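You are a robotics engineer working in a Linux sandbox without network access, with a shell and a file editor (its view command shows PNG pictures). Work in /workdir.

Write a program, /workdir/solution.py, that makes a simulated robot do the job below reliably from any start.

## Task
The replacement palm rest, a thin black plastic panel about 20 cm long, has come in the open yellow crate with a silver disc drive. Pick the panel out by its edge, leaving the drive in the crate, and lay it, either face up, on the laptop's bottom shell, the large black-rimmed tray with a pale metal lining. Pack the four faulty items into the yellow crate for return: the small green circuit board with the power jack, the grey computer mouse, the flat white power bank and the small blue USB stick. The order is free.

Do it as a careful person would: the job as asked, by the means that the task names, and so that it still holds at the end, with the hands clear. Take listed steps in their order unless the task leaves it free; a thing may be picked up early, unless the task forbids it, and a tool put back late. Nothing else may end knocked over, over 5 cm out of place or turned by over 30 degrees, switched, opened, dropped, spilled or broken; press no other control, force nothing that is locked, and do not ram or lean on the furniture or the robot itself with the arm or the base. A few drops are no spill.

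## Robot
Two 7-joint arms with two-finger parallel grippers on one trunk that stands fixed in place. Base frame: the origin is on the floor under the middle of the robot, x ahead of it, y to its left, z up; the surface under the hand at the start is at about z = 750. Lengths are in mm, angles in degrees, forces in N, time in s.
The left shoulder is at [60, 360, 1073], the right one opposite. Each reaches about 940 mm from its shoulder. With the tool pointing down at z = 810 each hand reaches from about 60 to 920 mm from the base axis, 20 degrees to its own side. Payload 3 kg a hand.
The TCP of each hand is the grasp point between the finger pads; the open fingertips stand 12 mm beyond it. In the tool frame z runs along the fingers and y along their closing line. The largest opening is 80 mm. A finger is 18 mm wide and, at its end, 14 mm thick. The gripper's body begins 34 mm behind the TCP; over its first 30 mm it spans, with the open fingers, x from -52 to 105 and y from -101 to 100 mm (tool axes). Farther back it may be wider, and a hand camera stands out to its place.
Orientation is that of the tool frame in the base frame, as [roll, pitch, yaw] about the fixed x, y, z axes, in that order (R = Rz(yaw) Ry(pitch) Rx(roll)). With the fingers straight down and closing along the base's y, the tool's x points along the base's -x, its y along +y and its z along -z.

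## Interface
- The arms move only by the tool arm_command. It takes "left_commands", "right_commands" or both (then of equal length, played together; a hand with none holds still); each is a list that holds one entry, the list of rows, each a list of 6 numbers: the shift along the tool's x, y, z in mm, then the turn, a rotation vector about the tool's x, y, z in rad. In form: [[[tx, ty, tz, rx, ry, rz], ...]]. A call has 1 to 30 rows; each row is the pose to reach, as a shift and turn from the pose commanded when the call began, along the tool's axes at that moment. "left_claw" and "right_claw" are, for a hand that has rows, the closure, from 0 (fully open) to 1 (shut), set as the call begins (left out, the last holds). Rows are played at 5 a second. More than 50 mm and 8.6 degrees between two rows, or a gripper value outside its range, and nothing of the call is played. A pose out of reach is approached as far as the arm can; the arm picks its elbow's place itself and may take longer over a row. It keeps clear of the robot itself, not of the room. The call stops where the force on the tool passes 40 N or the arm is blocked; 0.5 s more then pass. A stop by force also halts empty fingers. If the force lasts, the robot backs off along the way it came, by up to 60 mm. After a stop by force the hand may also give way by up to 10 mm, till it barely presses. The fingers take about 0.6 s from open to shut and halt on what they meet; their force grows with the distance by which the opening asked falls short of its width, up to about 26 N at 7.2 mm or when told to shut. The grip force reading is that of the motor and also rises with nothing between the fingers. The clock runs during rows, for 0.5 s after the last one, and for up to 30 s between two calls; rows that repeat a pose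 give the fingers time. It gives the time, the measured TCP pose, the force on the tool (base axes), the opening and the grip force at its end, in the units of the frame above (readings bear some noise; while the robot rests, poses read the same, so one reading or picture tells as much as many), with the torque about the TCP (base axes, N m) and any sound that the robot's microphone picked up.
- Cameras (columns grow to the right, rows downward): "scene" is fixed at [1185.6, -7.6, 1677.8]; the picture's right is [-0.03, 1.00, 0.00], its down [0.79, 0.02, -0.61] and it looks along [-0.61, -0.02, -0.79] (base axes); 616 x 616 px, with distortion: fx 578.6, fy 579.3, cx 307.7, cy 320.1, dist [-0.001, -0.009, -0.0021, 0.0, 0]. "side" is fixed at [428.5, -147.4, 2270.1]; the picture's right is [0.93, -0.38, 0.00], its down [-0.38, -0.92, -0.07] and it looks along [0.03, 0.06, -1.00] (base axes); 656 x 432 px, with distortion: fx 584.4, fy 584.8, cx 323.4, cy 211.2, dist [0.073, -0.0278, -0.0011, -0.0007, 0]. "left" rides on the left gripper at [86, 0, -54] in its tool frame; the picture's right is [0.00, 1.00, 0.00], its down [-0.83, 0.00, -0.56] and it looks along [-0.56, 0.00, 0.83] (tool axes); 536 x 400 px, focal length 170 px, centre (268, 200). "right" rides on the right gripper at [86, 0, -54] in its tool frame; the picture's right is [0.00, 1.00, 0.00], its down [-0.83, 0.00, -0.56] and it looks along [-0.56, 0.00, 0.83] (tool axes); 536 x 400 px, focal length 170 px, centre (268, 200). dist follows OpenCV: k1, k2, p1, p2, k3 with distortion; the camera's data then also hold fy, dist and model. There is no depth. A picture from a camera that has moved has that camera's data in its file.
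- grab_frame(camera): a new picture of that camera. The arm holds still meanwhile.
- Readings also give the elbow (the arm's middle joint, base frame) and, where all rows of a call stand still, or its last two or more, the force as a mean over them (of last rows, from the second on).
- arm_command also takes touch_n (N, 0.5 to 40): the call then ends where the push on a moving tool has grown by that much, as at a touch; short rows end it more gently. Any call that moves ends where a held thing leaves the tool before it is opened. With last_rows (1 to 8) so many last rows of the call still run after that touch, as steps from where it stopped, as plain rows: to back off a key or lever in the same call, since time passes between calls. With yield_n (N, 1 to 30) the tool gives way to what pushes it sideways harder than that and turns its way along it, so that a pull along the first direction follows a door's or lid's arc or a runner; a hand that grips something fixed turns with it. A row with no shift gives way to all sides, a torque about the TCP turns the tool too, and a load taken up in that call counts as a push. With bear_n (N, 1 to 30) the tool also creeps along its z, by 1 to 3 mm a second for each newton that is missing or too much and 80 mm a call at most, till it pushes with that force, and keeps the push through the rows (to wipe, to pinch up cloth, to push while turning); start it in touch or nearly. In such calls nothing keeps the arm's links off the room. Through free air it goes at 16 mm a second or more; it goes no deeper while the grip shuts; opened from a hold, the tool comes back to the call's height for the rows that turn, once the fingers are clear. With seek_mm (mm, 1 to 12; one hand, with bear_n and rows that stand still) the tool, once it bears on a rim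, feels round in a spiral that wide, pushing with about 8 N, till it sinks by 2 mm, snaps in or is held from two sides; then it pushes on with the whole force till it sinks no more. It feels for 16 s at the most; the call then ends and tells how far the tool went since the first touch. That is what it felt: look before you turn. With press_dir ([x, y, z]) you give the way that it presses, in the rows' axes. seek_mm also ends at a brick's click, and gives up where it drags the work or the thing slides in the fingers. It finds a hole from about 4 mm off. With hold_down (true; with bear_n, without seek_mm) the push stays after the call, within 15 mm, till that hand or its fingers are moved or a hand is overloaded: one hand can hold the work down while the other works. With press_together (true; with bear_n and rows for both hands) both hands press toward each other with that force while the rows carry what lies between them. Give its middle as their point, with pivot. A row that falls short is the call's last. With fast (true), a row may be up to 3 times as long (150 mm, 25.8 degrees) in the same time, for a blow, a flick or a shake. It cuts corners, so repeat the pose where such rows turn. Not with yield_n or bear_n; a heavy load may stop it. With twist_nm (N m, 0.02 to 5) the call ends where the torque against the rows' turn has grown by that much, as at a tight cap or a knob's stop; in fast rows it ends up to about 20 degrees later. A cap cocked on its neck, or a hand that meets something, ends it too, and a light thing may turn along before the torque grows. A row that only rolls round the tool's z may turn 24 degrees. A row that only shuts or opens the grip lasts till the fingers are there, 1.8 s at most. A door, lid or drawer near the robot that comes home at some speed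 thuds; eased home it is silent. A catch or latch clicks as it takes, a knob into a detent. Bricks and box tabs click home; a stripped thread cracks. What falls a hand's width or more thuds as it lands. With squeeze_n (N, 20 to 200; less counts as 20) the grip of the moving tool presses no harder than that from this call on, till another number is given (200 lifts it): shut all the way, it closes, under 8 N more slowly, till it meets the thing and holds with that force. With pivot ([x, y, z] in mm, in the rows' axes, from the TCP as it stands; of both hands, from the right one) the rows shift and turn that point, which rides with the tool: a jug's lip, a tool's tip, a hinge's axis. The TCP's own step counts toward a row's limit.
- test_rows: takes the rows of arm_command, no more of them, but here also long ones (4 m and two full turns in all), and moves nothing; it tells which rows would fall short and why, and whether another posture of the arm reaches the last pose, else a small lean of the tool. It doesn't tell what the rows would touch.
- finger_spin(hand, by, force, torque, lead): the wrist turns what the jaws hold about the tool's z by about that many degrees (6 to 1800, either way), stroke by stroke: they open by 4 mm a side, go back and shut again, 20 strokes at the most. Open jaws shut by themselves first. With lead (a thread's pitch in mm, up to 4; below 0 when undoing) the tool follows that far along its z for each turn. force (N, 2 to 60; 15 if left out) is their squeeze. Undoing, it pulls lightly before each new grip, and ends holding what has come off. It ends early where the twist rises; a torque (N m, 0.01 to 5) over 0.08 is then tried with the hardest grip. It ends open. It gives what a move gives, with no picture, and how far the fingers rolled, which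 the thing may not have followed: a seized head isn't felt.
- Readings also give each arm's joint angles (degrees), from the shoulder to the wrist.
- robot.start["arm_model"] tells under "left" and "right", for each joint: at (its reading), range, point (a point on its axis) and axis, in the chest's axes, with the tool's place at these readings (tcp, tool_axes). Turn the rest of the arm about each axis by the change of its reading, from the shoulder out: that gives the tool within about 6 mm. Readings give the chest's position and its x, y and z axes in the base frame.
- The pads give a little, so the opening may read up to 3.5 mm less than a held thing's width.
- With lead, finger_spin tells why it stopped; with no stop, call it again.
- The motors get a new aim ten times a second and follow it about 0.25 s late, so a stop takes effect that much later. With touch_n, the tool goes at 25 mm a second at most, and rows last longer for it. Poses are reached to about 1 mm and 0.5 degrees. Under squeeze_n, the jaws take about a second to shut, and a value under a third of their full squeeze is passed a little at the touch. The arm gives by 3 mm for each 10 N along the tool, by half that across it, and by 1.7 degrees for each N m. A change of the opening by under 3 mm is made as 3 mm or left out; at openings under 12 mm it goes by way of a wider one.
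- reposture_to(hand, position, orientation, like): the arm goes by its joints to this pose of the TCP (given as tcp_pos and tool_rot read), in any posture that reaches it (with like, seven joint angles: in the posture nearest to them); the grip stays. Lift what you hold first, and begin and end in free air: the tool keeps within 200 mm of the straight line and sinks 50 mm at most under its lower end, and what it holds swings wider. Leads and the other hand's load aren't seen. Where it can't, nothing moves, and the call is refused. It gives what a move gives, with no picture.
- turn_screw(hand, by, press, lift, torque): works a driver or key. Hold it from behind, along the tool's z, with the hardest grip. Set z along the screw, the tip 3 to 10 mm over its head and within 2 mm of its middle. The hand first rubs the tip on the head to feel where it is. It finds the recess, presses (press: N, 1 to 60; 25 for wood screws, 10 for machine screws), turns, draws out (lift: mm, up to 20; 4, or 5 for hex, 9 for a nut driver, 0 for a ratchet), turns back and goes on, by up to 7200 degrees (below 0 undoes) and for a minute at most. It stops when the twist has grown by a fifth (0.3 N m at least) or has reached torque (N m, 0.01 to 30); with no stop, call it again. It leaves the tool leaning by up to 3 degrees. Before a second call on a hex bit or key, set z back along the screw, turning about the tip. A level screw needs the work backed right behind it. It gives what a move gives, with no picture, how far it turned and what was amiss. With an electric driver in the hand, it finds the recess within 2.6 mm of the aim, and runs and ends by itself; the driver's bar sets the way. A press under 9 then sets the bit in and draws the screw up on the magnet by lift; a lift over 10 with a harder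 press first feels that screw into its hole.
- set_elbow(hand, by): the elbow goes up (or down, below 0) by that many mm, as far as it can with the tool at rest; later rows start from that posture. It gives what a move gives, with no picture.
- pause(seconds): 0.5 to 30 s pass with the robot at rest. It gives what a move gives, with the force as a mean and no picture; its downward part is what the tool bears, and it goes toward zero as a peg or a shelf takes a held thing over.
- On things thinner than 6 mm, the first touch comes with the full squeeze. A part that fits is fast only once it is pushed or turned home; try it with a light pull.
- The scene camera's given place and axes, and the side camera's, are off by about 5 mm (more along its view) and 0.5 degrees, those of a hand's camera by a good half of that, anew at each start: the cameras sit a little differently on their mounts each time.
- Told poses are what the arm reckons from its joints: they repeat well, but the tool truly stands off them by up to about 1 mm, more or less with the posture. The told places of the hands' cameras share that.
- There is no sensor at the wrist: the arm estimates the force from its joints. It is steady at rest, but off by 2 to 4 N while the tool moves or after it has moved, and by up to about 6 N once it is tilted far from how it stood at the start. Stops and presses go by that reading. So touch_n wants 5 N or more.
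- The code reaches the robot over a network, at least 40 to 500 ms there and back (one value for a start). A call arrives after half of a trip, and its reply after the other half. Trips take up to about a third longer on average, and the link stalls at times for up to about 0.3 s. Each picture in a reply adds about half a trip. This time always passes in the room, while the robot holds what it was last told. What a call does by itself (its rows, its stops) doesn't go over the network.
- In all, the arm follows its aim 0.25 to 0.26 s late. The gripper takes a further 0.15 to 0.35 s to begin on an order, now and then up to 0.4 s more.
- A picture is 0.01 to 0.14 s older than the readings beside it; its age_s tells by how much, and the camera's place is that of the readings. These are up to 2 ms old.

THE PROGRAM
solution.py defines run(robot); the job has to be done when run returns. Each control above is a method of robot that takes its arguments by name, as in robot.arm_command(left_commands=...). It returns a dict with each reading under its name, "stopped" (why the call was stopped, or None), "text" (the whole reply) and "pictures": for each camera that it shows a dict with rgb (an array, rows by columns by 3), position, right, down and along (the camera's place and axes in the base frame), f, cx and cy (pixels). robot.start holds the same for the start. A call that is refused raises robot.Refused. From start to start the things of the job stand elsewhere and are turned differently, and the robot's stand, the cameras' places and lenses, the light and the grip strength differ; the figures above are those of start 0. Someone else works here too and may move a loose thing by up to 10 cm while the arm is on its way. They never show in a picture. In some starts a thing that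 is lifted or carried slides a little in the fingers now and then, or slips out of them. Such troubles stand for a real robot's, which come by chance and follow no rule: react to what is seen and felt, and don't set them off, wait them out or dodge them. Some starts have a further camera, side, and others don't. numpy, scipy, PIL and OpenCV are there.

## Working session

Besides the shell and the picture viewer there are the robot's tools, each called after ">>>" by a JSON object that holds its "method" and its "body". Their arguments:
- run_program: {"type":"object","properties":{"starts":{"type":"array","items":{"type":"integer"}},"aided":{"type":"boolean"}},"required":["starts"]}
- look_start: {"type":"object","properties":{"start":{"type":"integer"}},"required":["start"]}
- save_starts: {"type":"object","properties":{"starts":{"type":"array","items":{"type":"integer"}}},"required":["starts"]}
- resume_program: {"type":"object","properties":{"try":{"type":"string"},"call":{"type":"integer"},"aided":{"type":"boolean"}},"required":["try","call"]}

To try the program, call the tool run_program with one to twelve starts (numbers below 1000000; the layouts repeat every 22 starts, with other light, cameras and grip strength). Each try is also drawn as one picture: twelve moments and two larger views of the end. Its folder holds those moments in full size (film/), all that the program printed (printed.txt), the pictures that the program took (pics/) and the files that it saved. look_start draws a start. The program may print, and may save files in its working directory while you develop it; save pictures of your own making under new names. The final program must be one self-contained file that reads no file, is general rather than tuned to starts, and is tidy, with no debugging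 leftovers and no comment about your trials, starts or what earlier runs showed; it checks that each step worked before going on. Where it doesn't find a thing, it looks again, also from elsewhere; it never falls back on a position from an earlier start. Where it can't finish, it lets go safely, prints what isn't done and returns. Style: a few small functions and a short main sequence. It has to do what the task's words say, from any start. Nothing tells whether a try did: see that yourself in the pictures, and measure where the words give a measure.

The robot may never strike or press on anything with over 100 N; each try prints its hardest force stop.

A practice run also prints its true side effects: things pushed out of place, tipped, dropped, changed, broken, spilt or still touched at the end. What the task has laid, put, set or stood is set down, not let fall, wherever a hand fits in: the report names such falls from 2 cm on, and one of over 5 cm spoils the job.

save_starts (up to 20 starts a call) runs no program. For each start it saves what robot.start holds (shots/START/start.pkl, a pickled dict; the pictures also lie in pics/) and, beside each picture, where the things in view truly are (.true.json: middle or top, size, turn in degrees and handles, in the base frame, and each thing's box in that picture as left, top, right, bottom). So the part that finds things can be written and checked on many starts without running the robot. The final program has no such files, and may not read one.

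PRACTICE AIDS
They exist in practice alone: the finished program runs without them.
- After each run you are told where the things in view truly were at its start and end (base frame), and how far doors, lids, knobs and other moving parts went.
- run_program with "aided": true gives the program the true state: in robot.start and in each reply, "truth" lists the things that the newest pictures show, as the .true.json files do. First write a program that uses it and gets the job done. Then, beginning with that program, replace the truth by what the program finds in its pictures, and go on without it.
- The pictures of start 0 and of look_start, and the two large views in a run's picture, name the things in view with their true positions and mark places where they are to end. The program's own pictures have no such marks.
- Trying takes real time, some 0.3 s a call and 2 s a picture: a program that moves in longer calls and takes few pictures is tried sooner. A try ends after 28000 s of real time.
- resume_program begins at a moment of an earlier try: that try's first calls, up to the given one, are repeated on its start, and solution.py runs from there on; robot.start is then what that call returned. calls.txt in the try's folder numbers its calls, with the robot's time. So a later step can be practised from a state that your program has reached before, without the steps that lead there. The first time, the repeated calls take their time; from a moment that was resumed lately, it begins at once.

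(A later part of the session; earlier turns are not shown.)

```bash
cd /workdir; cat src/a_geom.py src/e_arm.py
```

```text
"""Lay the palm rest on the laptop shell and pack the four faulty items into the crate.

Lengths are in mm and angles in degrees, in the robot's base frame unless stated otherwise.
A pose is a 4 x 4 matrix; the geometry works on single poses and on arrays of them alike.
"""
import contextlib
import functools
import itertools
from dataclasses import dataclass, field, replace

import cv2
import numpy as np
from numpy.linalg import inv, norm
from scipy import ndimage
from scipy.spatial.transform import Rotation

X, Y, Z = np.eye(3)
TABLE = 750.0


class Setback(Exception):
    """A step did not work."""


class NoWay(Setback):
    """Neither arm can do a step as things stand."""


class Slip(Setback):
    """A thing has left the fingers."""


# ---------------------------------------------------------------- geometry

def unit(v):
    return v / norm(v, axis=-1, keepdims=True)


def grid(*axes):
    return np.stack(np.meshgrid(*axes, indexing='ij'), -1).astype(float)


def combinations(*axes):
    """All combinations of the given values, as one array for each of them."""
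    return grid(*axes).reshape(-1, len(axes)).T


def turn(axis, angle):
    vectors = np.radians(angle)[..., None] * axis
    return Rotation.from_rotvec(vectors.reshape(-1, 3)).as_matrix().reshape(*vectors.shape, 3)


def pose(position=(0, 0, 0), axes=np.eye(3)):
    T = np.zeros((*np.broadcast_shapes(np.shape(position)[:-1], np.shape(axes)[:-2]), 4, 4))
    T[..., :3, :3], T[..., :3, 3], T[..., 3, 3] = axes, position, 1
    return T


def shift(x=0, y=0, z=0):
    return pose(np.stack(np.broadcast_arrays(x, y, z), -1))


def spin(axis, angle):
    return pose(axes=turn(axis, angle))


def raised(T, height):
    """The pose moved straight up to that height, unless it is there already."""
    return shift(z=np.maximum(height - T[..., 2, 3], 0)) @ T


def apply(T, points):
    points = np.asarray(points, float)
    return points @ T[..., :3, :3].swapaxes(-1, -2) + (T[:3, 3] if T.ndim == 2 else T[..., None, :3, 3])


def nudge(step):
    """The pose of a shift and a rotation vector, six numbers in mm and degrees."""
    return pose(step[..., :3], turn(step[..., 3:], 1))


def offset(A, B):
    """The shift and rotation vector that lead from A to B, in A's axes."""
    D = inv(A) @ B
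    turns = Rotation.from_matrix(D[..., :3, :3].reshape(-1, 3, 3)).as_rotvec(degrees=True)
    return np.concatenate([D[..., :3, 3], turns.reshape(D.shape[:-2] + (3,))], -1)


def blend(A, B, count):
    """That many even steps from A to B, along a new axis."""
    return A[..., None, :, :] @ nudge(offset(A, B)[..., None, :] * np.arange(1, count + 1)[:, None] / count)


def path_through(keys, step, angle):
    """The poses on the way through the key poses, at most step mm and angle degrees apart."""
    legs = [keys[0][None]]
    for A, B in zip(keys, keys[1:]):
        legs.append(blend(A, B, int(max(norm(offset(A, B).reshape(2, 3), axis=1) / [step, angle])) + 1))
    return np.concatenate(legs)


def block(low, high, frame=np.eye(4)):
    """A solid between two corners in a frame: the pose of its middle, and its half sizes."""
    return frame @ pose(np.add(low, high) / 2), abs(np.subtract(high, low)) / 2


def clearance(poses, parts, solids):
    """For each pose of a body made of blocks along its axes, its least gap to the solids (by separating axes)."""
    middles, halves = np.array([T[:3, 3] for T, _ in parts]), np.array([half for _, half in parts])
    back, least = inv(poses), np.full(poses.shape[:-2], 50.0)
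    for T, half in solids:
        beyond = abs(apply(inv(T), poses[..., :3, 3])) - half
        near = norm(beyond.clip(0), axis=-1) < norm(abs(middles) + halves, axis=1).max() + least
        local = back[near] @ T
        sides = local[:, :3, :3].swapaxes(1, 2)
        crossed = np.cross(np.eye(3)[:, None], sides[:, None]).reshape(-1, 9, 3)
        axes = unit(np.concatenate([0 * sides + np.eye(3), sides, crossed], 1) + 1e-9)
        gaps = abs(axes @ (local[:, :3, 3:] - middles.T)) - abs(axes) @ halves.T - abs(axes @ local[:, :3, :3]) @ half[:, None]
        least[near] = np.minimum(least[near], gaps.max(1).min(1))
    return least

# ---------------------------------------------------------------- the arms

DOWN = spin(Y, 180)  # fingers down, closing along y, the camera toward -x
BENCH = block([-400, -1500, 600], [1500, 1500, TABLE])
LINK = [block([-55] * 3, [55] * 3)]
CLEAR, HOVER, HIGH, WRIST_REACH = 920, 980, 1120, 685


def hand(opening):
    """The gripper, its camera and the wrist as blocks in the tool's frame."""
    parts = [block([-22, -102, -60], [22, 102, -34]), block([-31, -102, -100], [31, 102, -50]), block([-45, -45, -290], [45, 45, -105]),
             block([-52, -20, -87], [0, 20, -45]), block([75, -20, -100], [110, 20, -50]),
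             block([0, -15, -105], [52, 15, -83]), block([52, -15, -105], [75, 15, -75])]
    for side in (-1, 1):
        parts += [block([-9, side * opening / 2, -8], [9, side * (opening / 2 + 15), 12]),
                  block([-10, side * (opening / 2 + 4), -34], [10, side * (opening / 2 + 27), -8])]
    return parts


class Chain:
    """The kinematics of one arm."""

    def __init__(self, start, name):
        model, chest = start['arm_model'][name], pose(start['chest position'], np.transpose(start['chest axes']))
        self.zero, (self.low, self.high) = np.array(model['at']), np.transpose(model['range'])
        self.points, self.axes = apply(chest, model['point']), unit(model['axis'] @ chest[:3, :3].T)
        self.tool = chest @ pose(model['tcp'], np.transpose(model['tool_axes']))
        side = np.sign(self.points[0, 1])
        self.robot = [block([-220, -30, 700], [-160, 40, 2000]), block([-20, -side * 290, 700], [130, -side * 430, 1000]),
                      block([-40, -side * 250, 1000], [160, -side * 470, 1450]), block([160, -side * 450, 1220], [450, -side * 700, 1600])]
        self.pedestal = block([-20, side * 280, 700], [140, side * 440, 1150])

    def forward(self, joints):
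        """The tool's pose, and a point on each joint's axis and that axis."""
        links = pose(self.points) @ spin(self.axes, joints - self.zero) @ pose(-self.points)
        for j in range(1, 7):
            links[..., j, :, :] = links[..., j - 1, :, :] @ links[..., j, :, :]
        points, axes = ((links[..., :3, :3] @ vectors[..., None])[..., 0] for vectors in (self.points, self.axes))
        return links[..., 6, :, :] @ self.tool, points + links[..., :3, 3], axes

    def lift(self, joints, rise):
        """The shift that takes the hand up by that much, and as far toward the shoulder as the arm's reach then demands."""
        points, rise = self.forward(joints)[1], np.maximum(rise, 0)
        arm = points[4] - points[1]
        beyond = (norm(arm[:2]) - np.sqrt(WRIST_REACH ** 2 - (arm[2] + rise) ** 2)).clip(0)
        return pose(np.multiply.outer(rise, Z) - np.multiply.outer(beyond, unit(arm * [1, 1, 0])))

    def step(self, joints, target, pull=0):
        """The least change of the joints toward a pose, with a pull away from their limits where the pose leaves it free."""
        tool, points, axes = self.forward(joints)
        turns = np.cross(tool[..., :3, :3], target[..., :3, :3], axis=-2).sum(-1) / 2
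        error = np.degrees(np.concatenate([(target - tool)[..., :3, 3] / 300, turns], -1))[..., None]
        slopes = np.concatenate([np.cross(axes, tool[..., None, :3, 3] - points) / 300, axes], -1)
        jacobian = slopes.swapaxes(-1, -2)
        drift = -pull * ((2 * joints - self.high - self.low) / (self.high - self.low))[..., None] ** 3
        change = drift + slopes @ np.linalg.solve(jacobian @ slopes + 1e-3 * np.eye(6), error - jacobian @ drift)
        return np.clip(joints + change[..., 0].clip(-30, 30), self.low, self.high)

    def postures(self, targets):
        """For each pose, several attempts at joint angles that reach it."""
        joints = self.zero + np.random.default_rng(0).uniform(-1, 1, (12, 7)) * [50, 30, 50, 15, 130, 60, 150]
        joints = joints.clip(self.low, self.high)
        for target in np.moveaxis(blend(self.forward(joints)[0], targets[:, None], 14), 2, 0):
            joints = self.step(joints + 0 * target[..., 0, :1], target, 8)
        return self.step(self.step(joints, targets[:, None]), targets[:, None])

    def strain(self, joints, paths, solids):
        """How awkward it is to follow each path from its joint angles, infinite if it can't be done; and the last angles."""
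        track = []
        for target in paths.swapaxes(0, 1):
            joints = self.step(self.step(joints, target), target)
            track.append(joints)
        track = np.stack(track, 1)
        tools, points, _ = self.forward(track)
        margin = np.minimum(track - self.low - [0, 0, 0, 15, 0, 42, 0], self.high - track).min((1, 2))
        able = (margin > 8) & (abs(tools - paths)[..., :3, :].max((1, 2, 3)) < 1)
        elbow, wrist = points[able, ::2, 3], points[able, ::2, 4]
        links = pose(np.stack([wrist, 0.75 * wrist + 0.25 * elbow, 0.5 * (wrist + elbow), elbow], -2))
        room = np.full(len(paths), -1.0)
        room[able] = np.minimum.reduce([clearance(links, LINK, solids + self.robot).min((1, 2)),
                                        clearance(links[:, :, 0], LINK, [self.pedestal]).min(1),
                                        clearance(tools[able, ::2], hand(80), self.robot + [self.pedestal]).min(1)])
        travel = abs(np.diff(track, axis=1)).max(2)
        cost = 0.5 * (28 - margin).clip(0) + 0.3 * (50 - room) + 0.02 * travel.sum(1) + (travel - 14).clip(0).sum(1)
        cost += 0.03 * (1250 - points[:, :, 3, 2].min(1)).clip(0) + 0.2 * (abs(track[..., 2]).max(1) - 60).clip(0)
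        return np.where(room > 10, cost, np.inf), joints


class Arm:
    """One arm of the robot, with its gripper and its camera."""

    def __init__(self, robot, name):
        self.robot, self.name, self.state = robot, name, robot.start
        self.chain, self.side, self.mount = Chain(robot.start, name), 1 if name == 'left' else -1, np.zeros(6)
        self.other, self.way_back, self.claw, self.doubt = None, None, 80, 0

    def reading(self, key):
        return np.array(self.state[f'{self.name}_{key}'])

    @property
    def pose(self):
        return pose(self.reading('tcp_pos'), Rotation.from_euler('xyz', self.reading('tool_rot'), degrees=True).as_matrix())

    @property
    def width(self):
        return float(self.reading('gripper_width'))

    def command(self, poses, claw=None, **options):
        if claw is not None:
            self.claw, options[f'{self.name}_claw'] = claw, 1 - claw / 80
        rows = offset(self.pose, poses) * np.repeat([1, np.radians(1)], 3)
        self.state = self.robot.arm_command(**{f'{self.name}_commands': [rows.tolist()]}, **options)

    def follow(self, keys, step=35, angle=7, **options):
        """Move through the poses; it is a setback to be stopped or to fall short."""
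        path = path_through([self.pose, *keys], step, angle)[1:]
        for poses in np.array_split(path, 1 + len(path) // 25):
            self.command(poses, **options)
            if self.state['stopped']:
                kind = Slip if 'left the tool' in self.state['stopped'] else Setback
                raise kind(f"the {self.name} arm was stopped: {self.state['stopped']}")
            if np.any(abs(offset(self.pose, poses[-1])) > [8, 8, 8, 4, 4, 4]):
                raise Setback(f'the {self.name} arm fell short')

    def nearest(self, path):
        return norm(offset(path, self.pose), axis=1).argmin()

    def feel(self, keys):
        """Move gently through the poses; tells whether the hand touched something, twice in one place."""
        path, stops = path_through([self.pose, *keys], 8, 3), []
        while len(stops) < 2 or len(stops) < 6 and norm(offset(*stops[-2:])) > 2.5:
            try:
                self.follow(path[min(self.nearest(path) + 1, len(path) - 1):], 12, 5, touch_n=6)
                return False
            except Setback:
                if 'as was asked' not in (self.state['stopped'] or ''):
                    raise
                stops.append(self.pose)
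        return True

    def grip(self, opening):
        """Open or shut the fingers to that width; gives the width that they come to."""
        self.command(np.array([self.pose] * 6), claw=opening)
        return self.width

    def lifted(self, height):
        return self.chain.lift(self.reading('joint angles'), height - self.pose[2, 3]) @ self.pose

    def ratings(self, paths, solids):
        """For each path: the cost of the arm's best way to it and along it, and the posture to take, if it needs a new one."""
        count, joints = len(paths), self.reading('joint angles')
        top = self.lifted(paths[:, 0, 2, 3])
        ways = np.concatenate([blend(self.pose, top, 8), blend(top, paths[:, 0], 24)], 1)
        detour, arrivals = self.chain.strain(np.tile(joints, (count, 1)), ways, [])
        postures = np.concatenate([arrivals[:, None], self.chain.postures(paths[:, 0])], 1)
        cost = np.c_[0.3 * detour, 8 + 0.03 * abs(postures[:, 1:] - joints).max(2)]
        able = np.isfinite(cost) & (abs(self.chain.forward(postures)[0] - paths[:, :1]).max((2, 3)) < 1)
        cost[~able] = np.inf
        cost[able] += self.chain.strain(postures[able], paths[np.nonzero(able)[0]], solids)[0]
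        return [(row.min(), options[row.argmin()] if row.argmin() else None) for row, options in zip(cost, postures)]

    def travel(self, target, posture):
        """Go high over the bench to a pose: straight, or by way of a new posture."""
        high = target if posture is None else self.chain.lift(posture, max(70, HIGH - target[2, 3])) @ target
        if high[2, 3] > self.pose[2, 3] + 3:
            self.follow([self.lifted(high[2, 3])])
        if posture is not None:
            angles = Rotation.from_matrix(high[:3, :3]).as_euler('xyz', degrees=True)
            try:
                self.state = self.robot.reposture_to(hand=self.name, position=high[:3, 3].tolist(), orientation=angles.tolist(), like=posture.tolist())
            except self.robot.Refused as refusal:
                raise Setback(f'the {self.name} arm has no way: {refusal}')
        self.follow([target])

    def park(self):
        rest = shift(330, self.side * 570, 1240) @ DOWN
        if norm(offset(self.pose, rest)) > 10:
            self.travel(rest, self.ratings(rest[None, None], [])[0][1])

    def let_go(self):
        """Set down whatever the hand holds, back along its way or else straight below, and draw the hand clear."""
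        holding = self.claw < 80 and self.grip(self.claw) > self.claw + 4
        if holding and self.way_back is not None:
            self.follow([self.pose, *self.way_back[self.nearest(self.way_back):-1]], 25)
            self.feel(self.way_back[-1:])
        elif holding:
            self.feel([shift(z=TABLE + 15 - self.pose[2, 3]) @ self.pose])
        if holding:
            self.grip(min(self.width + 16, 80))
        if holding or self.pose[2, 3] < CLEAR:
            self.follow([self.pose @ shift(z=-15), raised(self.pose @ shift(z=-15), CLEAR)], 20)
        if self.claw < 80:
            self.grip(80)

    def picture(self):
        return self.robot.grab_frame(camera=self.name)['pictures'][self.name]

    def view(self):
        return View(self.picture(), self.mount)


def evened(paths):
    """Paths of different lengths as one array, each held at its end."""
    length = max(map(len, paths))
    return np.array([path[np.arange(length).clip(0, len(path) - 1)] for path in paths])


def best_ways(arms, paths, costs, solids):
    """The paths that one of the arms can follow, as (cost, number of the path, arm, posture), the best first."""
    ways, order = [], [n for n in np.argsort(costs) if np.isfinite(costs[n])]
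    while order and not (ways and min(way[0] for way in ways) < costs[order[0]] + 8):
        batch, order = order[:24], order[24:]
        for arm in arms:
            ratings = arm.ratings(evened([paths[n] for n in batch]), solids)
            ways += [(costs[n] + cost, n, arm, posture) for n, (cost, posture) in zip(batch, ratings) if np.isfinite(cost)]
    return sorted(ways, key=lambda way: way[0])


def approach(arms, paths, costs, solids):
    """Bring an arm to the beginning of the best path that it can follow; gives the arm and the number of the path."""
    costs = costs + arms[0].doubt * np.random.default_rng(arms[0].doubt).random(len(costs))
    for _, n, arm, _ in best_ways(arms, paths, costs, solids)[:6]:
        arm.other.park()
        with contextlib.suppress(Setback):
            arm.travel(paths[n][0], arm.ratings(paths[n][None], solids)[0][1])
            if np.isfinite(arm.chain.strain(arm.reading('joint angles')[None], paths[n][None], solids)[0][0]):
                return arm, n
        if arm.state['stopped']:
            raise Setback(f"the {arm.name} arm was stopped: {arm.state['stopped']}")
    raise NoWay('no arm can get there')


def viewpoints(target, distance, elevation, azimuth):
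    """Tool poses whose camera looks at the target from that distance, that far down and in that direction."""
    aim = pose(target) @ spin(Z, azimuth) @ spin(Y, np.asarray(elevation) - 56.0) @ DOWN
    return aim @ pose(-distance * np.array([-0.56, 0, 0.83]) - [86, 0, -54])


def aim(arm, target, distance, elevation, azimuth):
    """Point the arm's camera at the target, as nearly in the given way as the arm can."""
    more, aside = combinations([0, -10, 8, -20, -28], [0, -20, 20, -45, 45])
    poses = raised(viewpoints(target, distance, elevation + more, azimuth + aside), 990)
    approach([arm], poses[:, None], 0.6 * abs(more) + 0.4 * abs(aside), [BENCH])
```

```bash
cd /workdir; cat src/f_panel.py
```

```text
# ---------------------------------------------------------------- what is known of the bench

CRATE_INSIDE = 70.5
CRATE_WALLS = [([CRATE_INSIDE, -CRATE_Y, 0], [CRATE_X, CRATE_Y, CRATE_RIM]), ([-CRATE_INSIDE, -CRATE_Y, 0], [-CRATE_X, CRATE_Y, CRATE_RIM]),
               ([-CRATE_X, 109, 0], [CRATE_X, CRATE_Y, CRATE_RIM]), ([-CRATE_X, -CRATE_Y, 0], [CRATE_X, -113, CRATE_FRONT + 8])]
PANEL = [block([-PANEL_X, -PANEL_Y, 0], [PANEL_X, 70, PANEL_THICK]), block([-46, 70, 0], [PANEL_X, PANEL_Y, PANEL_THICK]),
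         block([-67, 70, 0], [-46, 86, PANEL_THICK])]


@dataclass
class Scene:
    """Where things were last seen: the crate, the panel at it and the drive on that; flat things by their shape;
    and what is in or beside the crate, as solids in its frame."""
    crate: np.ndarray = None
    panel: np.ndarray = None
    drive: np.ndarray = None
    places: dict = field(default_factory=dict)
    packed: dict = field(default_factory=dict)
    beside: list = field(default_factory=list)
    panel_taken: bool = False

    def walls(self):
        return [block(low, high, self.crate) for low, high in CRATE_WALLS + self.beside]

    def solids(self, but=None):
        return [BENCH, *self.walls(), *(shape.solid(T) for shape, T in self.places.items() if shape is not but)]

    def gap(self, points):
        """How far each point is from the crate's walls, as seen from above."""
        return np.min([norm((abs(apply(inv(T), points)) - half)[..., :2].clip(0), axis=-1) for T, half in self.walls()], 0)

    def in_crate(self, points):
        return np.all(abs(apply(inv(self.crate), points))[..., :2] < [CRATE_X, CRATE_Y], -1)

    def outside(self, points):
        return ~self.in_crate(points)


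# ---------------------------------------------------------------- the panel

# A frame on each edge of the panel, x pointing out and z out of the lipped face; then the same from the plain face.
EDGES = spin(Z, 90.0 * np.arange(4)) @ shift([PANEL_X, PANEL_Y] * 2)
EDGES = np.concatenate([EDGES, EDGES @ shift(z=PANEL_THICK) @ spin(X, 180)])
# Across the crate, height and tilt of the panel's lower edge, as the drive is eased down the far wall to the floor.
RAMP = np.array([(59, 150, 0), (59, 120, 8), (59, 100, 14), (58, 86, 20), (54, 60, 33), (49, 35, 46), (42, 10, 56), (0, 7, 70), (-40, 7, 80), (-40, 150, 80)])
PANEL_OPENING, SHELL_FLOOR, CARRY = 32, 22, 1100


def ramp(crate, edge, wall, keys=RAMP):
    return crate @ spin(Z, wall) @ shift(keys[:, 0], 0, keys[:, 1]) @ spin(Y, keys[:, 2]) @ inv(EDGES[edge])


def way_out(keys, edge):
    """The last of the ramp's poses; over the lipped edge the panel leaves corner last, to pass the drive's eject button."""
    if edge % 4 != 1:
        return [*keys]
    corner = pose([*PANEL_OUTLINE[2], 0])
    askew = shift(6) @ corner @ spin(Z, -14) @ inv(corner)
    return [*keys[:-1], shift(z=30) @ keys[-2] @ askew, keys[-1] @ askew]


def panel_routes(scene):
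    """Ways to take the panel away and leave the drive: each as the panel's key poses and a cost."""
    crate, panel = scene.crate, scene.panel
    edges = inv(crate) @ panel @ EDGES
    upward = np.nonzero(edges[:, 2, 2] > 0)[0]
    if abs(panel[2, 2]) > 0.9:
        if scene.drive is None:
            return [([panel, shift(z=60) @ panel], 0)]
        routes = []
        for edge, wall, lift in itertools.product(upward, (0, 180), (22, 70, 120)):
            keys, lifted = ramp(crate, edge, wall), shift(z=lift) @ panel
            cost = 0.08 * lift + 0.03 * norm(offset(panel, keys[0])[3:]) + (3, 6, 3, 0)[edge % 4]
            routes.append(([panel, lifted, raised(keys[0], lifted[2, 3]), *way_out(keys, edge)], cost))
        return routes
    edge = upward[edges[upward, 2, 3].argmin()]
    foot, wall = edges[edge, :3, 3], 180 * (edges[edge, 0, 0] < 0)
    if scene.in_crate(apply(crate, foot)):
        behind = RAMP[RAMP[:, 0] < max(foot[0] * np.cos(np.radians(wall)) - 15, -30)][-3:]
        behind[:, 1] = behind[:, 1].clip(foot[2])
        return [([panel, shift(z=3) @ panel, *way_out(ramp(crate, edge, wall, behind), edge)], 0)]
    slope = -(crate @ edges[edge])[:3, 0]
    return [([panel, pose(10 * unit(slope + Z)) @ panel, pose(160 / slope[2] * slope) @ panel], 0)]


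def panel_grips():
    """Pinches all round the panel's edge, as tool poses in its frame, and their costs."""
    edge, along, angle, depth, roll = combinations(range(4), np.arange(-90, 91, 15), np.arange(-60, 61, 10), [11, 20], [-90, 90])
    grips = EDGES[edge.astype(int)] @ shift(-depth, along, PANEL_THICK / 2) @ spin(Z, angle) @ spin(Y, -90) @ spin(Z, roll)
    pads = np.float32(apply(grips, [[-8, 0, -2], [8, 0, -2], [0, 0, 10]])[..., :2])
    inside = np.array([[cv2.pointPolygonTest(np.float32(PANEL_OUTLINE), point, True) for point in pad] for pad in pads]).min(1)
    good = (inside > 3) & (clearance(grips, hand(PANEL_OPENING), PANEL) > 5)
    return grips[good], (0.06 * abs(along) + 0.08 * abs(angle) + 0.5 * (9 - inside).clip(0) + 0.3 * (depth - 11))[good]


def panel_paths(scene):
    """Tool paths that come down beside the panel, pinch it and take it away, with their costs, grips and routes."""
    grips, grip_costs = panel_grips()
    near = scene.panel @ grips @ shift(z=-40)
    inward = np.concatenate([raised(near, HIGH)[:, None], blend(raised(near, HIGH), near, 8), blend(near, scene.panel @ grips, 3)], 1)
    load = [] if scene.drive is None else [DRIVE.solid(scene.drive)]
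    way_in = clearance(inward, hand(PANEL_OPENING - 4), scene.solids() + load).min(1)
    paths, costs, plans = [], [], []
    for keys, cost in panel_routes(scene):
        outward, room = path_through(keys, 25, 8)[None] @ grips[:, None], way_in.copy()
        for poses in outward.swapaxes(0, 1)[::-1]:
            free = room > 2
            room[free] = np.minimum(room[free], clearance(poses[free], hand(PANEL_THICK), scene.solids()))
        for n in np.nonzero(room > 2)[0]:
            paths.append(np.concatenate([inward[n], outward[n]]))
            costs.append(cost + grip_costs[n] + 1.5 * (10 - min(room[n], 10)))
            plans.append((grips[n], keys, room[n]))
    return paths, costs, plans


def lay_paths(scene, grip):
    """Tool paths that stand the panel's far edge on the shell, then lower its near edge on the open lower finger."""
    far = (EDGES[:4, :3, 0] @ grip[:3, 2]).argmax()
    depth, paths, costs = 2 * (PANEL_X, PANEL_Y)[far % 2], [], []
    for edge, yaw, aside, tilt in itertools.product((far, far + 4), (0, 90, 180, 270), (0, -40, 40), (30, 40)):
        foot, held = scene.places[SHELL] @ shift(aside, 0, SHELL_FLOOR) @ spin(Z, yaw) @ shift(depth / 2 - 6), inv(EDGES[edge]) @ grip
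        standing, down = foot @ spin(Y, tilt) @ held, -np.sign(held[2, 1])
        tip = shift(0, 40 * down, 12)
        low = foot @ shift(18 - depth, np.clip(held[1, 3], -50, 50), 25) @ spin(Y, 55 + 90) @ spin(Z, -90 * down)
        release = path_through([standing @ tip, low, foot @ shift(-36) @ inv(foot) @ low], 20, 8) @ inv(tip)
        way_down = blend(raised(standing, CARRY), standing, 10)
        path = np.concatenate([raised(standing, CARRY)[None], way_down, release, blend(release[-1], raised(release[-1], 1000), 5)])
        room = min(clearance(way_down, hand(PANEL_THICK), scene.solids()).min(), clearance(path[11:], hand(80), scene.solids(but=SHELL)).min())
        paths.append(path)
        costs.append(0.15 * abs(aside) + 0.3 * (tilt - 30) + 2 * (yaw % 180 > 0) + (15 - min(room, 15)) if room > 3 else np.inf)
    return paths, costs


def take_panel(arms, scene):
    """Pinch the panel's edge and take it away from the crate and the drive; gives the arm and its grip."""
    paths, costs, plans = panel_paths(scene)
    arm, n = approach(arms, paths, costs, scene.solids())
    path, arm.way_back = paths[n], None
    arm.grip(PANEL_OPENING)
    arm.follow([path[7]])
    if arm.feel(path[8:12:3]):
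        raise Setback('something is in the way to the panel')
    if not 5 < arm.grip(0) < 16:
        raise Setback('the fingers missed the panel')
    scene.panel_taken = True
    arm.follow(path[12:], 13, 2.5)
    return arm, plans[n][0]


def lay_panel(arm, scene, grip):
    paths, costs = lay_paths(scene, grip)
    path = paths[approach([arm], paths, costs, scene.solids())[1]]
    arm.follow([shift(z=45) @ path[10]])
    arm.feel([shift(z=-4) @ path[10]])
    if arm.width < 5:
        raise Setback('the panel slipped out')
    arm.grip(80)
    arm.follow(path[12:-5], 8, 3)
    arm.follow(path[-1:])


def shift_panel(arms, scene):
    """Take the panel, lying flat, by the strip between its edge and its window, and lay it in the middle of the shell."""
    side, flip, yaw = combinations([90, 270], [90, 270], [0, 180])
    grips = spin(Z, side) @ shift(61, 0, 14) @ spin(Z, flip) @ DOWN
    starts, ends = scene.places[PALM_REST] @ grips, scene.places[SHELL] @ shift(z=SHELL_FLOOR + 3) @ spin(Z, yaw) @ grips
    paths = [path_through([raised(A, HOVER), A, raised(A, 930), raised(B, 930), B], 40, 10) for A, B in zip(starts, ends)]
    solids = scene.solids(but=PALM_REST)
    costs = [0 if clearance(raised(A, 800)[None], hand(80), scene.walls())[0] > 2 else np.inf for A in starts]
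    arm, n = approach(arms, paths, costs, solids)
    arm.follow([shift(z=45) @ starts[n]])
    arm.feel([starts[n]])
    arm.way_back = np.array([raised(starts[n], 930), shift(z=30) @ starts[n], starts[n]])
    if not 40 < arm.grip(0) < 66:
        raise Setback('the fingers missed the panel')
    del scene.places[PALM_REST]
    arm.follow([raised(starts[n], 930), raised(ends[n], 930), shift(z=30) @ ends[n]], 25, 5)
    arm.feel([ends[n]])
    arm.grip(80)
    arm.follow([raised(arm.pose, 930)])


def prop_drive(arms, scene):
    """Where the drive leans on the panel outside the crate, push its foot in so far that the crate's wall will hold it up."""
    x, y, _ = apply(inv(scene.crate), scene.drive[:3, 3])
    wall = scene.crate @ shift(np.sign(x) * CRATE_X, y) @ spin(Z, 180 * (x > 0))
    start, end = (wall @ shift(-out, 0, 7) @ DOWN @ spin(Y, -20) @ shift(z=-12) for out in (135, 68))
    arm, _ = approach(arms, [path_through([raised(start, HOVER + 50), start, end], 30, 8)], [0], scene.solids())
    arm.grip(0)
    arm.follow([shift(z=25) @ start])
    arm.feel([start])
    arm.feel([end])
    arm.follow([start, raised(start, HOVER + 50)], 20)
    arm.grip(80)
    scene.beside = [([np.sign(x) * CRATE_X, y - 75, 0], [np.sign(x) * (CRATE_X + 65), y + 75, CRATE_RIM - 10])]
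```

```bash
cd /workdir; cat src/g_pack.py src/h_main.py
```

```text
# ---------------------------------------------------------------- the faulty items

def level_under(points, solids, margin=0):
    """The height in the crate of whatever lies under each point, or within a margin of it."""
    level = np.full(points.shape[:-1], CRATE_FLOOR)
    for T, half in solids:
        over = np.all(abs(apply(inv(T), points))[..., :2] < half[:2] + margin, -1)
        level = np.where(over, np.maximum(level, T[2, 3] + half[2]), level)
    return level


@functools.cache
def deepest_poses(opening):
    """Tool poses in the crate's frame with the gripper along it and the camera over a side wall, each as deep as it goes."""
    wall, across, along, pitch = combinations([0, 180], np.arange(-20, 45, 4), np.arange(-71, 2, 6), [0, 8, 16, 24])
    tools, heights = shift(y=along) @ spin(Z, wall) @ shift(-across) @ DOWN @ spin(Y, pitch), np.arange(18, 80, 2)[:, None]
    walls = [(T, half + [3, 2, 0]) for T, half in (block(low, high) for low, high in CRATE_WALLS)]
    floor = ((clearance(shift(z=heights) @ tools, hand(opening), walls) < 0.5) * heights).max(0) + 2
    return (shift(z=floor.clip(18)) @ tools)[floor < 78]


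def stow_paths(scene, shape, grips):
    """For each grip, the best tool path down into the crate with the camera over either side wall; and their costs."""
    _, half = shape.solid(np.eye(4))
    opening = min(round(2 * half @ abs(grips[0, :3, 1])) + 8, 80)
    tools, packed = deepest_poses(opening), scene.packed.values()
    places, fingers = tools @ inv(grips)[:, None], apply(tools, grid([-10, 10], [-opening / 2 - 17, opening / 2 + 17], [12]).reshape(-1, 3))
    corners = apply(places, grid([-1, -0.5, 0, 0.5, 1], [-1, 0, 1], [0, 2]).reshape(-1, 3) * half)
    middles, under = (places @ pose(half * Z))[..., :3, 3], level_under(corners, packed)
    early = np.maximum((under - corners[..., 2]).max(-1), (level_under(fingers, packed) - fingers[..., 2]).max(-1)).clip(0)
    fall, room = middles[..., 2] + early - half[2] - level_under(middles, packed), CRATE_INSIDE - abs(corners[..., 0]).max(-1)
    tight, slopes = half[0] > CRATE_INSIDE - 5, np.degrees(np.arcsin(places[..., 2, 0]))
    cost = 0.2 * fall + (fall - 17).clip(0) + 0.1 * abs(slopes) + 0.25 * under.max(-1) + 0.15 * np.ptp(under, axis=-1)
    across, along = (33, -65) if half[0] < 40 else (0, 0)
    cost += 0.3 * abs(abs(middles[..., 0]) - across) + 0.25 * abs(middles[..., 1] - along)
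    cost[room < (-1.5 if tight else 5)] = np.inf
    best = np.stack([np.argsort(np.where(side * tools[:, 0, 0] > 0, cost, np.inf))[:, :10] for side in (-1, 1)], 1)
    chosen = np.arange(len(grips))[:, None, None], best
    steeper = tight * (np.copysign(np.maximum(abs(slopes[chosen]), 34), slopes[chosen]) - slopes[chosen])
    entries = places[chosen] @ pose(half * Z) @ spin(Y, -steeper) @ pose(-half * Z) @ grips[:, None, None]
    spare = np.maximum(early[chosen], (level_under(corners[chosen], packed, 10) - corners[chosen][..., 2]).max(-1)) + 6
    entries, ends = scene.crate @ shift(z=spare + 1.2 * abs(steeper)) @ entries, scene.crate @ tools[best]
    paths = np.concatenate([blend(raised(entries, HOVER), entries, 6), blend(entries, shift(z=spare) @ ends, 2), ends[..., None, :, :]], -3)
    way_in = clearance(paths[..., 2:8, :, :], hand(opening), scene.walls()).min(-1)
    cost = np.where(way_in > 2, cost[chosen] + (5 - way_in).clip(0), np.inf)
    return paths[(*np.indices(cost.shape[:2]), cost.argmin(-1))][:, :, 3:], cost.min(-1)


def carry_paths(scene, shape, starts, ends, grips):
    """Tool paths from one place to above another, bowed away from the robot and the bench's edge, that hold the thing
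    no higher than need be to pass the others and the crate's rim."""
    bow = (460 - (starts + ends)[:, 0, 3] / 2).clip(0, 0.35 * norm((ends - starts)[:, :2, 3], axis=1))
    tools = shift(np.outer(bow, np.sin(np.linspace(0, np.pi, 15)))) @ np.concatenate([starts[:, None], blend(starts, ends, 14)], 1)
    lowest = apply(tools @ inv(grips)[:, None], grid([-1, 1], [-1, 1], [0]).reshape(-1, 3) * shape.solid(np.eye(4))[1])[..., 2].min(-1)
    wanted = np.interp(scene.gap(tools[..., :3, 3]), [125, 200], [TABLE + CRATE_RIM + 22, TABLE + 55])
    return shift(z=wanted - np.minimum(lowest, tools[..., 2, 3] - 15)) @ tools


def pack_paths(scene, shape):
    """Tool paths that come down round the thing, carry it and lower it into the crate; their costs; and its width in each grip."""
    paths, costs, widths = [], [], []
    place = scene.places[shape]
    for quarter, width, length in ((0, shape.width, shape.length), (90, shape.length + shape.plug, shape.width)):
        if width > 70:
            continue
        reach = np.clip(length / 2 - max(9, 1.4 * shape.radius), 0, 30)
        yaw, along, pitch = combinations([quarter, quarter + 180], np.linspace(-reach, reach, 1 + 2 * int(reach / 7)), [-12, 0, 15, 30, 45])
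        tips = spin(Z, yaw) @ shift(along, 0, max(2.5, shape.height - 41) + 9 * abs(np.sin(np.radians(pitch))))
        aims = DOWN @ spin(Y, pitch) @ shift(z=-12)
        stows, stowing = stow_paths(scene, shape, tips @ aims)
        for skew in (0, -15, 15, -30, 30) if width < 45 and length < 70 else (0, -10, 10) if width < 65 else (0,):
            tools = place @ tips @ spin(Z, skew) @ aims
            ways = np.concatenate([raised(tools, HOVER)[:, None], blend(raised(tools, HOVER), tools, 8)], 1)
            parts = hand(min(width + 30, 80))
            room = np.minimum(clearance(ways, parts, scene.solids(but=shape)[1:]).min(1), 3 * clearance(tools, parts, [shape.solid(place)]) + (width > 45) * abs(skew))
            cost = 0.12 * abs(pitch) + 0.1 * abs(along) + 0.3 * abs(skew) + 0.08 * quarter + (15 - room).clip(0)
            cost[(room < 3) | (clearance(tools, parts, [BENCH]) < 2)] = np.inf
            for side in (0, 1):
                carries = carry_paths(scene, shape, tools, stows[:, side, 0], tips @ aims)
                paths += list(np.concatenate([ways, blend(tools, carries[:, 0], 3)[:, :2], carries, stows[:, side]], 1))
                costs += list(cost + stowing[:, side] + 0.02 * norm(offset(tools, stows[:, side, 0])[:, 3:], axis=1))
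                widths += [width] * len(tools)
    return paths, costs, widths


def pick(arms, scene, shape):
    """Grip a thing on the bench; gives the arm and its path from there into the crate."""
    paths, costs, widths = pack_paths(scene, shape)
    arm, n = approach(arms, paths, costs, scene.solids())
    tool, width, play = paths[n][8], widths[n], 8 + 0.55 * shape.height
    arm.follow([shift(z=min(shape.height, 45) + 15) @ tool], 25)
    place, score = find_shape([arm.view()], shape, scene.places[shape], (play, 12), angles=(-5, 0, 5))
    if arm.doubt < 2 and (score < 0.3 * shape.sure or np.any(abs(offset(place, scene.places[shape])) > [play, 7, 1, 1, 1, 8])):
        raise Setback(f'the {shape.name} has moved')
    if width < 50:
        arm.grip(width + 30)
    if arm.feel([tool]) and arm.pose[2, 3] > tool[2, 3] + 3:
        raise Setback(f'the fingers came down on something beside the {shape.name}')
    arm.way_back, squeeze = paths[n][:7:-1], max(width - 18, 0)
    if not squeeze + 5 < arm.grip(squeeze) < width + 10:
        raise Setback(f'the fingers missed the {shape.name}')
    return arm, paths[n][11:]


def stow(arm, scene, shape, path):
    """Carry the held thing over the crate, lower it until it rests or the hand goes no deeper, and let it go."""
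    held, (above, entry, level, end) = arm.width, path[[14, -4, -2, -1]]
    arm.follow(path[:15], 30, 8)
    if arm.doubt < 2 and crate_has_moved(arm, scene):
        raise Setback('the crate has moved')
    arm.feel([entry, level, end])
    if arm.pose[2, 3] > TABLE + CRATE_RIM - 25:
        raise Setback(f'the {shape.name} caught on the way into the crate')
    if arm.width < min(held - 8, held / 2):
        raise Slip(f'the {shape.name} slipped out')
    del scene.places[shape]
    arm.grip(min(arm.width + 10, 80))
    arm.follow([shift(z=10) @ arm.pose, raised(shift(z=10) @ entry, arm.pose[2, 3] + 10), above], 20, 5)
    arm.grip(80)


def drag_paths(scene, shape):
    """Tool paths that set the shut fingers on top of the thing and draw it along the bench into the open; and their costs."""
    place, others = scene.places[shape], scene.solids(but=shape)[1:]
    heading, far = combinations(range(0, 360, 15), [50, 80, 110, 140])
    moves = pose(far[:, None] * turn(Z, heading)[:, :, 0])
    ends, sweep = (moves @ place)[:, :3, 3], clearance(blend(place, moves @ place, 6), [shape.solid(np.eye(4))], others)
    cost = (130 - scene.gap(ends)).clip(0) + 0.5 * (50 - sweep[:, -1]) + 2 * (5 - sweep).clip(0).sum(1) + 0.1 * far
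    cost[abs(ends[:, 0] - 450) > max(abs(place[0, 3] - 450) + 5, 70)] = np.inf
    along, across, yaw, pitch = combinations([-0.25, 0, 0.25], [-0.2, 0, 0.2], range(0, 360, 30), [-15, 0, 30, 55])
    tips = place @ shift(along * shape.length, across * shape.width, shape.height)
    tools = tips @ spin(Z, yaw) @ DOWN @ spin(Y, pitch) @ shift(9 * np.sign(pitch), 0, -12)
    paths, costs = [], []
    for n in np.argsort(cost)[:3]:
        ways = np.concatenate([raised(tools, HOVER)[:, None], blend(raised(tools, HOVER), tools, 8), blend(tools, moves[n] @ tools, 5)], 1)
        room = clearance(ways, hand(0), [BENCH, *others]).min(1)
        paths += list(ways)
        costs += list(np.where(room > 2, 0.2 * cost[n] + 20 * abs(along) + 30 * abs(across) + 0.08 * abs(pitch) + (8 - room).clip(0), np.inf))
    return paths, costs


def drag(arms, scene, shape):
    """Draw a thing that the hand can't get round away from what is in the way."""
    paths, costs = drag_paths(scene, shape)
    arm, n = approach(arms, paths, costs, scene.solids())
    start, arm.way_back = paths[n][8], None
    move = paths[n][-1] @ inv(start)
    arm.grip(0)
    arm.follow([shift(z=20) @ start], 25)
    if arm.feel([shift(z=-0.6 * shape.height) @ start]):
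        pressed = shift(z=-2.5) @ arm.pose
        arm.follow([pressed, move @ pressed], 8)
        scene.places[shape] = move @ scene.places[shape]
    arm.let_go()

# ---------------------------------------------------------------- looking for things

def survey(arms, scene):
    """Look the bench over, calibrating the hand cameras on the way, and note where things seem to be."""
    views = []
    for arm in arms:
        pictures = [arm.robot.start['pictures'][arm.name]]
        for x, y, distance, elevation, azimuth in ((450, 330, 450, 84, 0), (720, 120, 400, 62, -15), (450, 40, 420, 76, -30)):
            aim(arm, [x, arm.side * y, TABLE], distance, elevation, arm.side * azimuth)
            pictures.append(arm.picture())
        arm.mount = camera_mount(pictures)
        views += [View(picture, arm.mount) for picture in pictures[1:]]
    scene.crate, support = find_crate(views)
    if support < 4:
        raise Setback('the crate is not to be seen')
    for shape in (SHELL, *ITEMS):
        plane, span = (shift(780, 0, TABLE), (220, 250)) if shape is SHELL else (shift(480, 0, TABLE), (300, 680))
        place, score = find_shape(views, shape, plane, span, scene.outside)
        if score > 0.8 * shape.sure:
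            scene.places[shape] = place
    place, score = find_shape(views, DRIVE, scene.crate, (260, 300), lambda points: scene.outside(points) & (points[..., 0] < 560))
    if score > 1.7 * DRIVE.sure:
        scene.places[DRIVE] = place


def look(arm, target, distance, elevation, azimuth):
    """A list with the view of the target from about there, or an empty one if the arm can't get there."""
    try:
        aim(arm, target, distance, elevation, azimuth)
        return [arm.view()]
    except Setback:
        if arm.state['stopped']:
            raise
        return []


def locate_crate(arms, scene):
    """Find the crate from several sides, and from others if need be; gives the views."""
    for aside in (0, 25, -25):
        views = [view for arm in arms for distance, elevation, azimuth in ((320, 66, 10), (320, 80, -50), (340, 56, -95))
                 for view in look(arm, apply(scene.crate, 100 * Z), distance, elevation, arm.side * azimuth + aside)]
        crate, support = find_crate(views) if len(views) > 1 else (None, 0)
        if support > 8:
            scene.crate = crate
            return views
    raise Setback('the crate is not to be seen')


def crate_has_moved(arm, scene):
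    crate, support = fit_crate([arm.view()], scene.crate)
    moved = support < 8 or np.any(abs(offset(crate, scene.crate)) > [4, 6, 1, 1, 1, 2.5])
    if moved:
        locate_crate([arm], scene)
    return moved


def upper_face(panel):
    return panel @ (shift(z=PANEL_THICK) if panel[2, 2] > 0 else spin(X, 180))


def locate_panel(arms, scene):
    """Find the panel on, in or at the crate, and the drive on it; tells whether the panel is there."""
    views = locate_crate(arms[::-1], scene)
    panel, support = find_panel(views, scene.crate)
    if abs(panel[2, 2]) < 0.99:
        face = upper_face(panel)
        for arm in arms:
            views += look(arm, face[:3, 3], 280, 58, np.degrees(np.arctan2(-face[1, 2], -face[0, 2])) - 20 * arm.side)
        panel, support = find_panel(views, scene.crate)
    if support < 22 or clearance(panel[None], PANEL, scene.walls())[0] > 12:
        return False
    place, score = find_shape(views, DRIVE, upper_face(panel), (50, 50), angles=range(0, 90, 3))
    scene.panel, scene.drive = panel, place if score > DRIVE.sure else None
    return True


def search(arms, scene, shape, spot):
    """Look at one spot of the bench for a flat thing; gives its likeliest place there, the score and its shape."""
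    views = look(arms[int(spot[1] < scene.crate[1, 3])], [*spot, TABLE], 250 + shape.length / 2, 76, 0)
    limit = scene.places[SHELL][0, 3] - 30 if shape in ITEMS and SHELL in scene.places else np.inf
    if not views:
        return None, 0, shape
    return find_lying(views, shape, shift(*spot, TABLE), (200, 200), lambda points: scene.outside(points) & (points[..., 0] < limit))


def locate(arms, scene, shape, expected, looks=9):
    """Look for a flat thing where it was or is expected, and then at ever farther spots; gives the shape it is found in, if any."""
    for lie in (shape, ON_ITS_SIDE.get(shape)):
        expected = scene.places.pop(lie, expected)
    spots = grid([420, 680], [-450, -150, 150, 450]).reshape(-1, 2)
    for spot in [expected[:2, 3], *spots[np.argsort(norm(spots - expected[:2, 3], axis=1))]][:looks]:
        place, score, lie = search(arms, scene, shape, spot)
        if score > 0.6 * shape.sure and norm(place[:2, 3] - spot) > (100 if lie is shape and score > 1.3 * shape.sure else 30):
            place, score, lie = search(arms, scene, shape, place[:2, 3])
        if score > shape.sure:
            scene.places[lie] = place
            return lie
    return None


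def see_packed(arms, scene, shape):
    """Look into the crate for a thing and note where it lies; tells whether it is there."""
    arm = min(arms, key=lambda arm: arm.pose[2, 3])
    views = look(arm, apply(scene.crate, [0, -25, 20]), 290, 82, np.degrees(np.arctan2(-arm.pose[1, 0], -arm.pose[0, 0])))
    for view in views:
        view.hue[view.sat < 0.2], view.sat[view.sat < 0.2] = 205, 0.04
    finds = [find_lying(views, shape, scene.crate @ shift(z=level), (50, 100)) for level in (4, 20, 40) if views]
    place, score, lie = max(finds, key=lambda find: find[1], default=(None, 0, shape))
    if score < 0.6 * shape.sure:
        return False
    place = inv(scene.crate) @ place
    place[2, 3] = level_under(place[:3, 3], scene.packed.values())
    scene.packed[shape] = lie.solid(place)
    return True


# ---------------------------------------------------------------- the job

def panel_is_laid(scene):
    return PALM_REST in scene.places and np.all(abs(offset(scene.places[SHELL], scene.places[PALM_REST])[:2]) < [62, 35])


def fetch_panel(arms, scene):
    """Take the panel from the crate to the shell, after making the drive safe if it leans on the panel outside."""
    if scene.drive is not None and abs(scene.panel[2, 2]) < 0.9 and scene.outside(scene.panel[:3, 3]) and not scene.beside:
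        prop_drive(arms, scene)
        if not locate_panel(arms, scene):
            raise Setback('the panel is not to be seen')
    arm, grip = take_panel(arms, scene)
    lay_panel(arm, scene, grip)


def move_panel(arms, scene):
    """Get the panel onto the shell, from wherever it is by now."""
    if SHELL not in scene.places and not locate(arms, scene, SHELL, shift(300) @ scene.crate):
        raise Setback('the shell is not to be seen')
    shell = scene.places[SHELL]
    if not (scene.panel_taken and locate(arms, scene, PALM_REST, shell, 2)):
        if locate_panel(arms, scene):
            fetch_panel(arms, scene)
        locate(arms, scene, PALM_REST, shell)
    if PALM_REST in scene.places and not panel_is_laid(scene):
        shift_panel(arms, scene)
        locate(arms, scene, PALM_REST, shell, 2)
    if not panel_is_laid(scene):
        raise Setback('the panel is not seen on the shell')


def check_drive(arms, scene):
    locate_crate([arms[int(scene.crate[1, 3] < 0)]], scene)
    if not see_packed(arms, scene, DRIVE):
        print('The drive is not seen lying in the crate; it is left where it is.')


def pack(arms, scene, shape):
    """Get a thing into the crate; it may be there already, if it has slipped out over it."""
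    if arms[0].doubt:
        locate_crate([min(arms, key=lambda arm: arm.pose[2, 3])], scene)
    if lie := locate(arms, scene, shape, scene.crate):
        try:
            arm, path = pick(arms, scene, lie)
        except NoWay:
            drag(arms, scene, lie)
            raise Setback(f'the {shape.name} had to be drawn into the open first')
        stow(arm, scene, lie, path)
    if not see_packed(arms, scene, shape):
        raise Setback(f'the {shape.name} is not seen in the crate')


def attempt(job, arms, *details):
    """Try a job several times, with ever more variety in the choice of ways; tells whether it was done."""
    doubts = [0, 1, 1, 1, 8, 16, 24]
    for _ in range(14):
        for arm in arms:
            arm.doubt = doubts[0]
        try:
            job(arms, *details)
            return True
        except Setback as setback:
            print(f'Setback: {setback}')
            doubts = doubts if isinstance(setback, Slip) else doubts[1:]
        for arm in arms:
            with contextlib.suppress(Setback):
                arm.let_go()
        if not doubts:
            break
    return False


def run(robot):
    arms, scene = [Arm(robot, 'left'), Arm(robot, 'right')], Scene()
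    arms[0].other, arms[1].other = arms[::-1]
    if not attempt(survey, arms, scene):
        print('Not done: anything, as the crate was not found.')
        return
    if not attempt(move_panel, arms, scene):
        print('Not done: laying the panel on the shell.')
    attempt(check_drive, arms, scene)
    for shape in ITEMS:
        if not attempt(pack, arms, scene, shape):
            print(f'Not done: packing the {shape.name}.')
    for arm in arms:
        with contextlib.suppress(Setback):
            arm.park()
```

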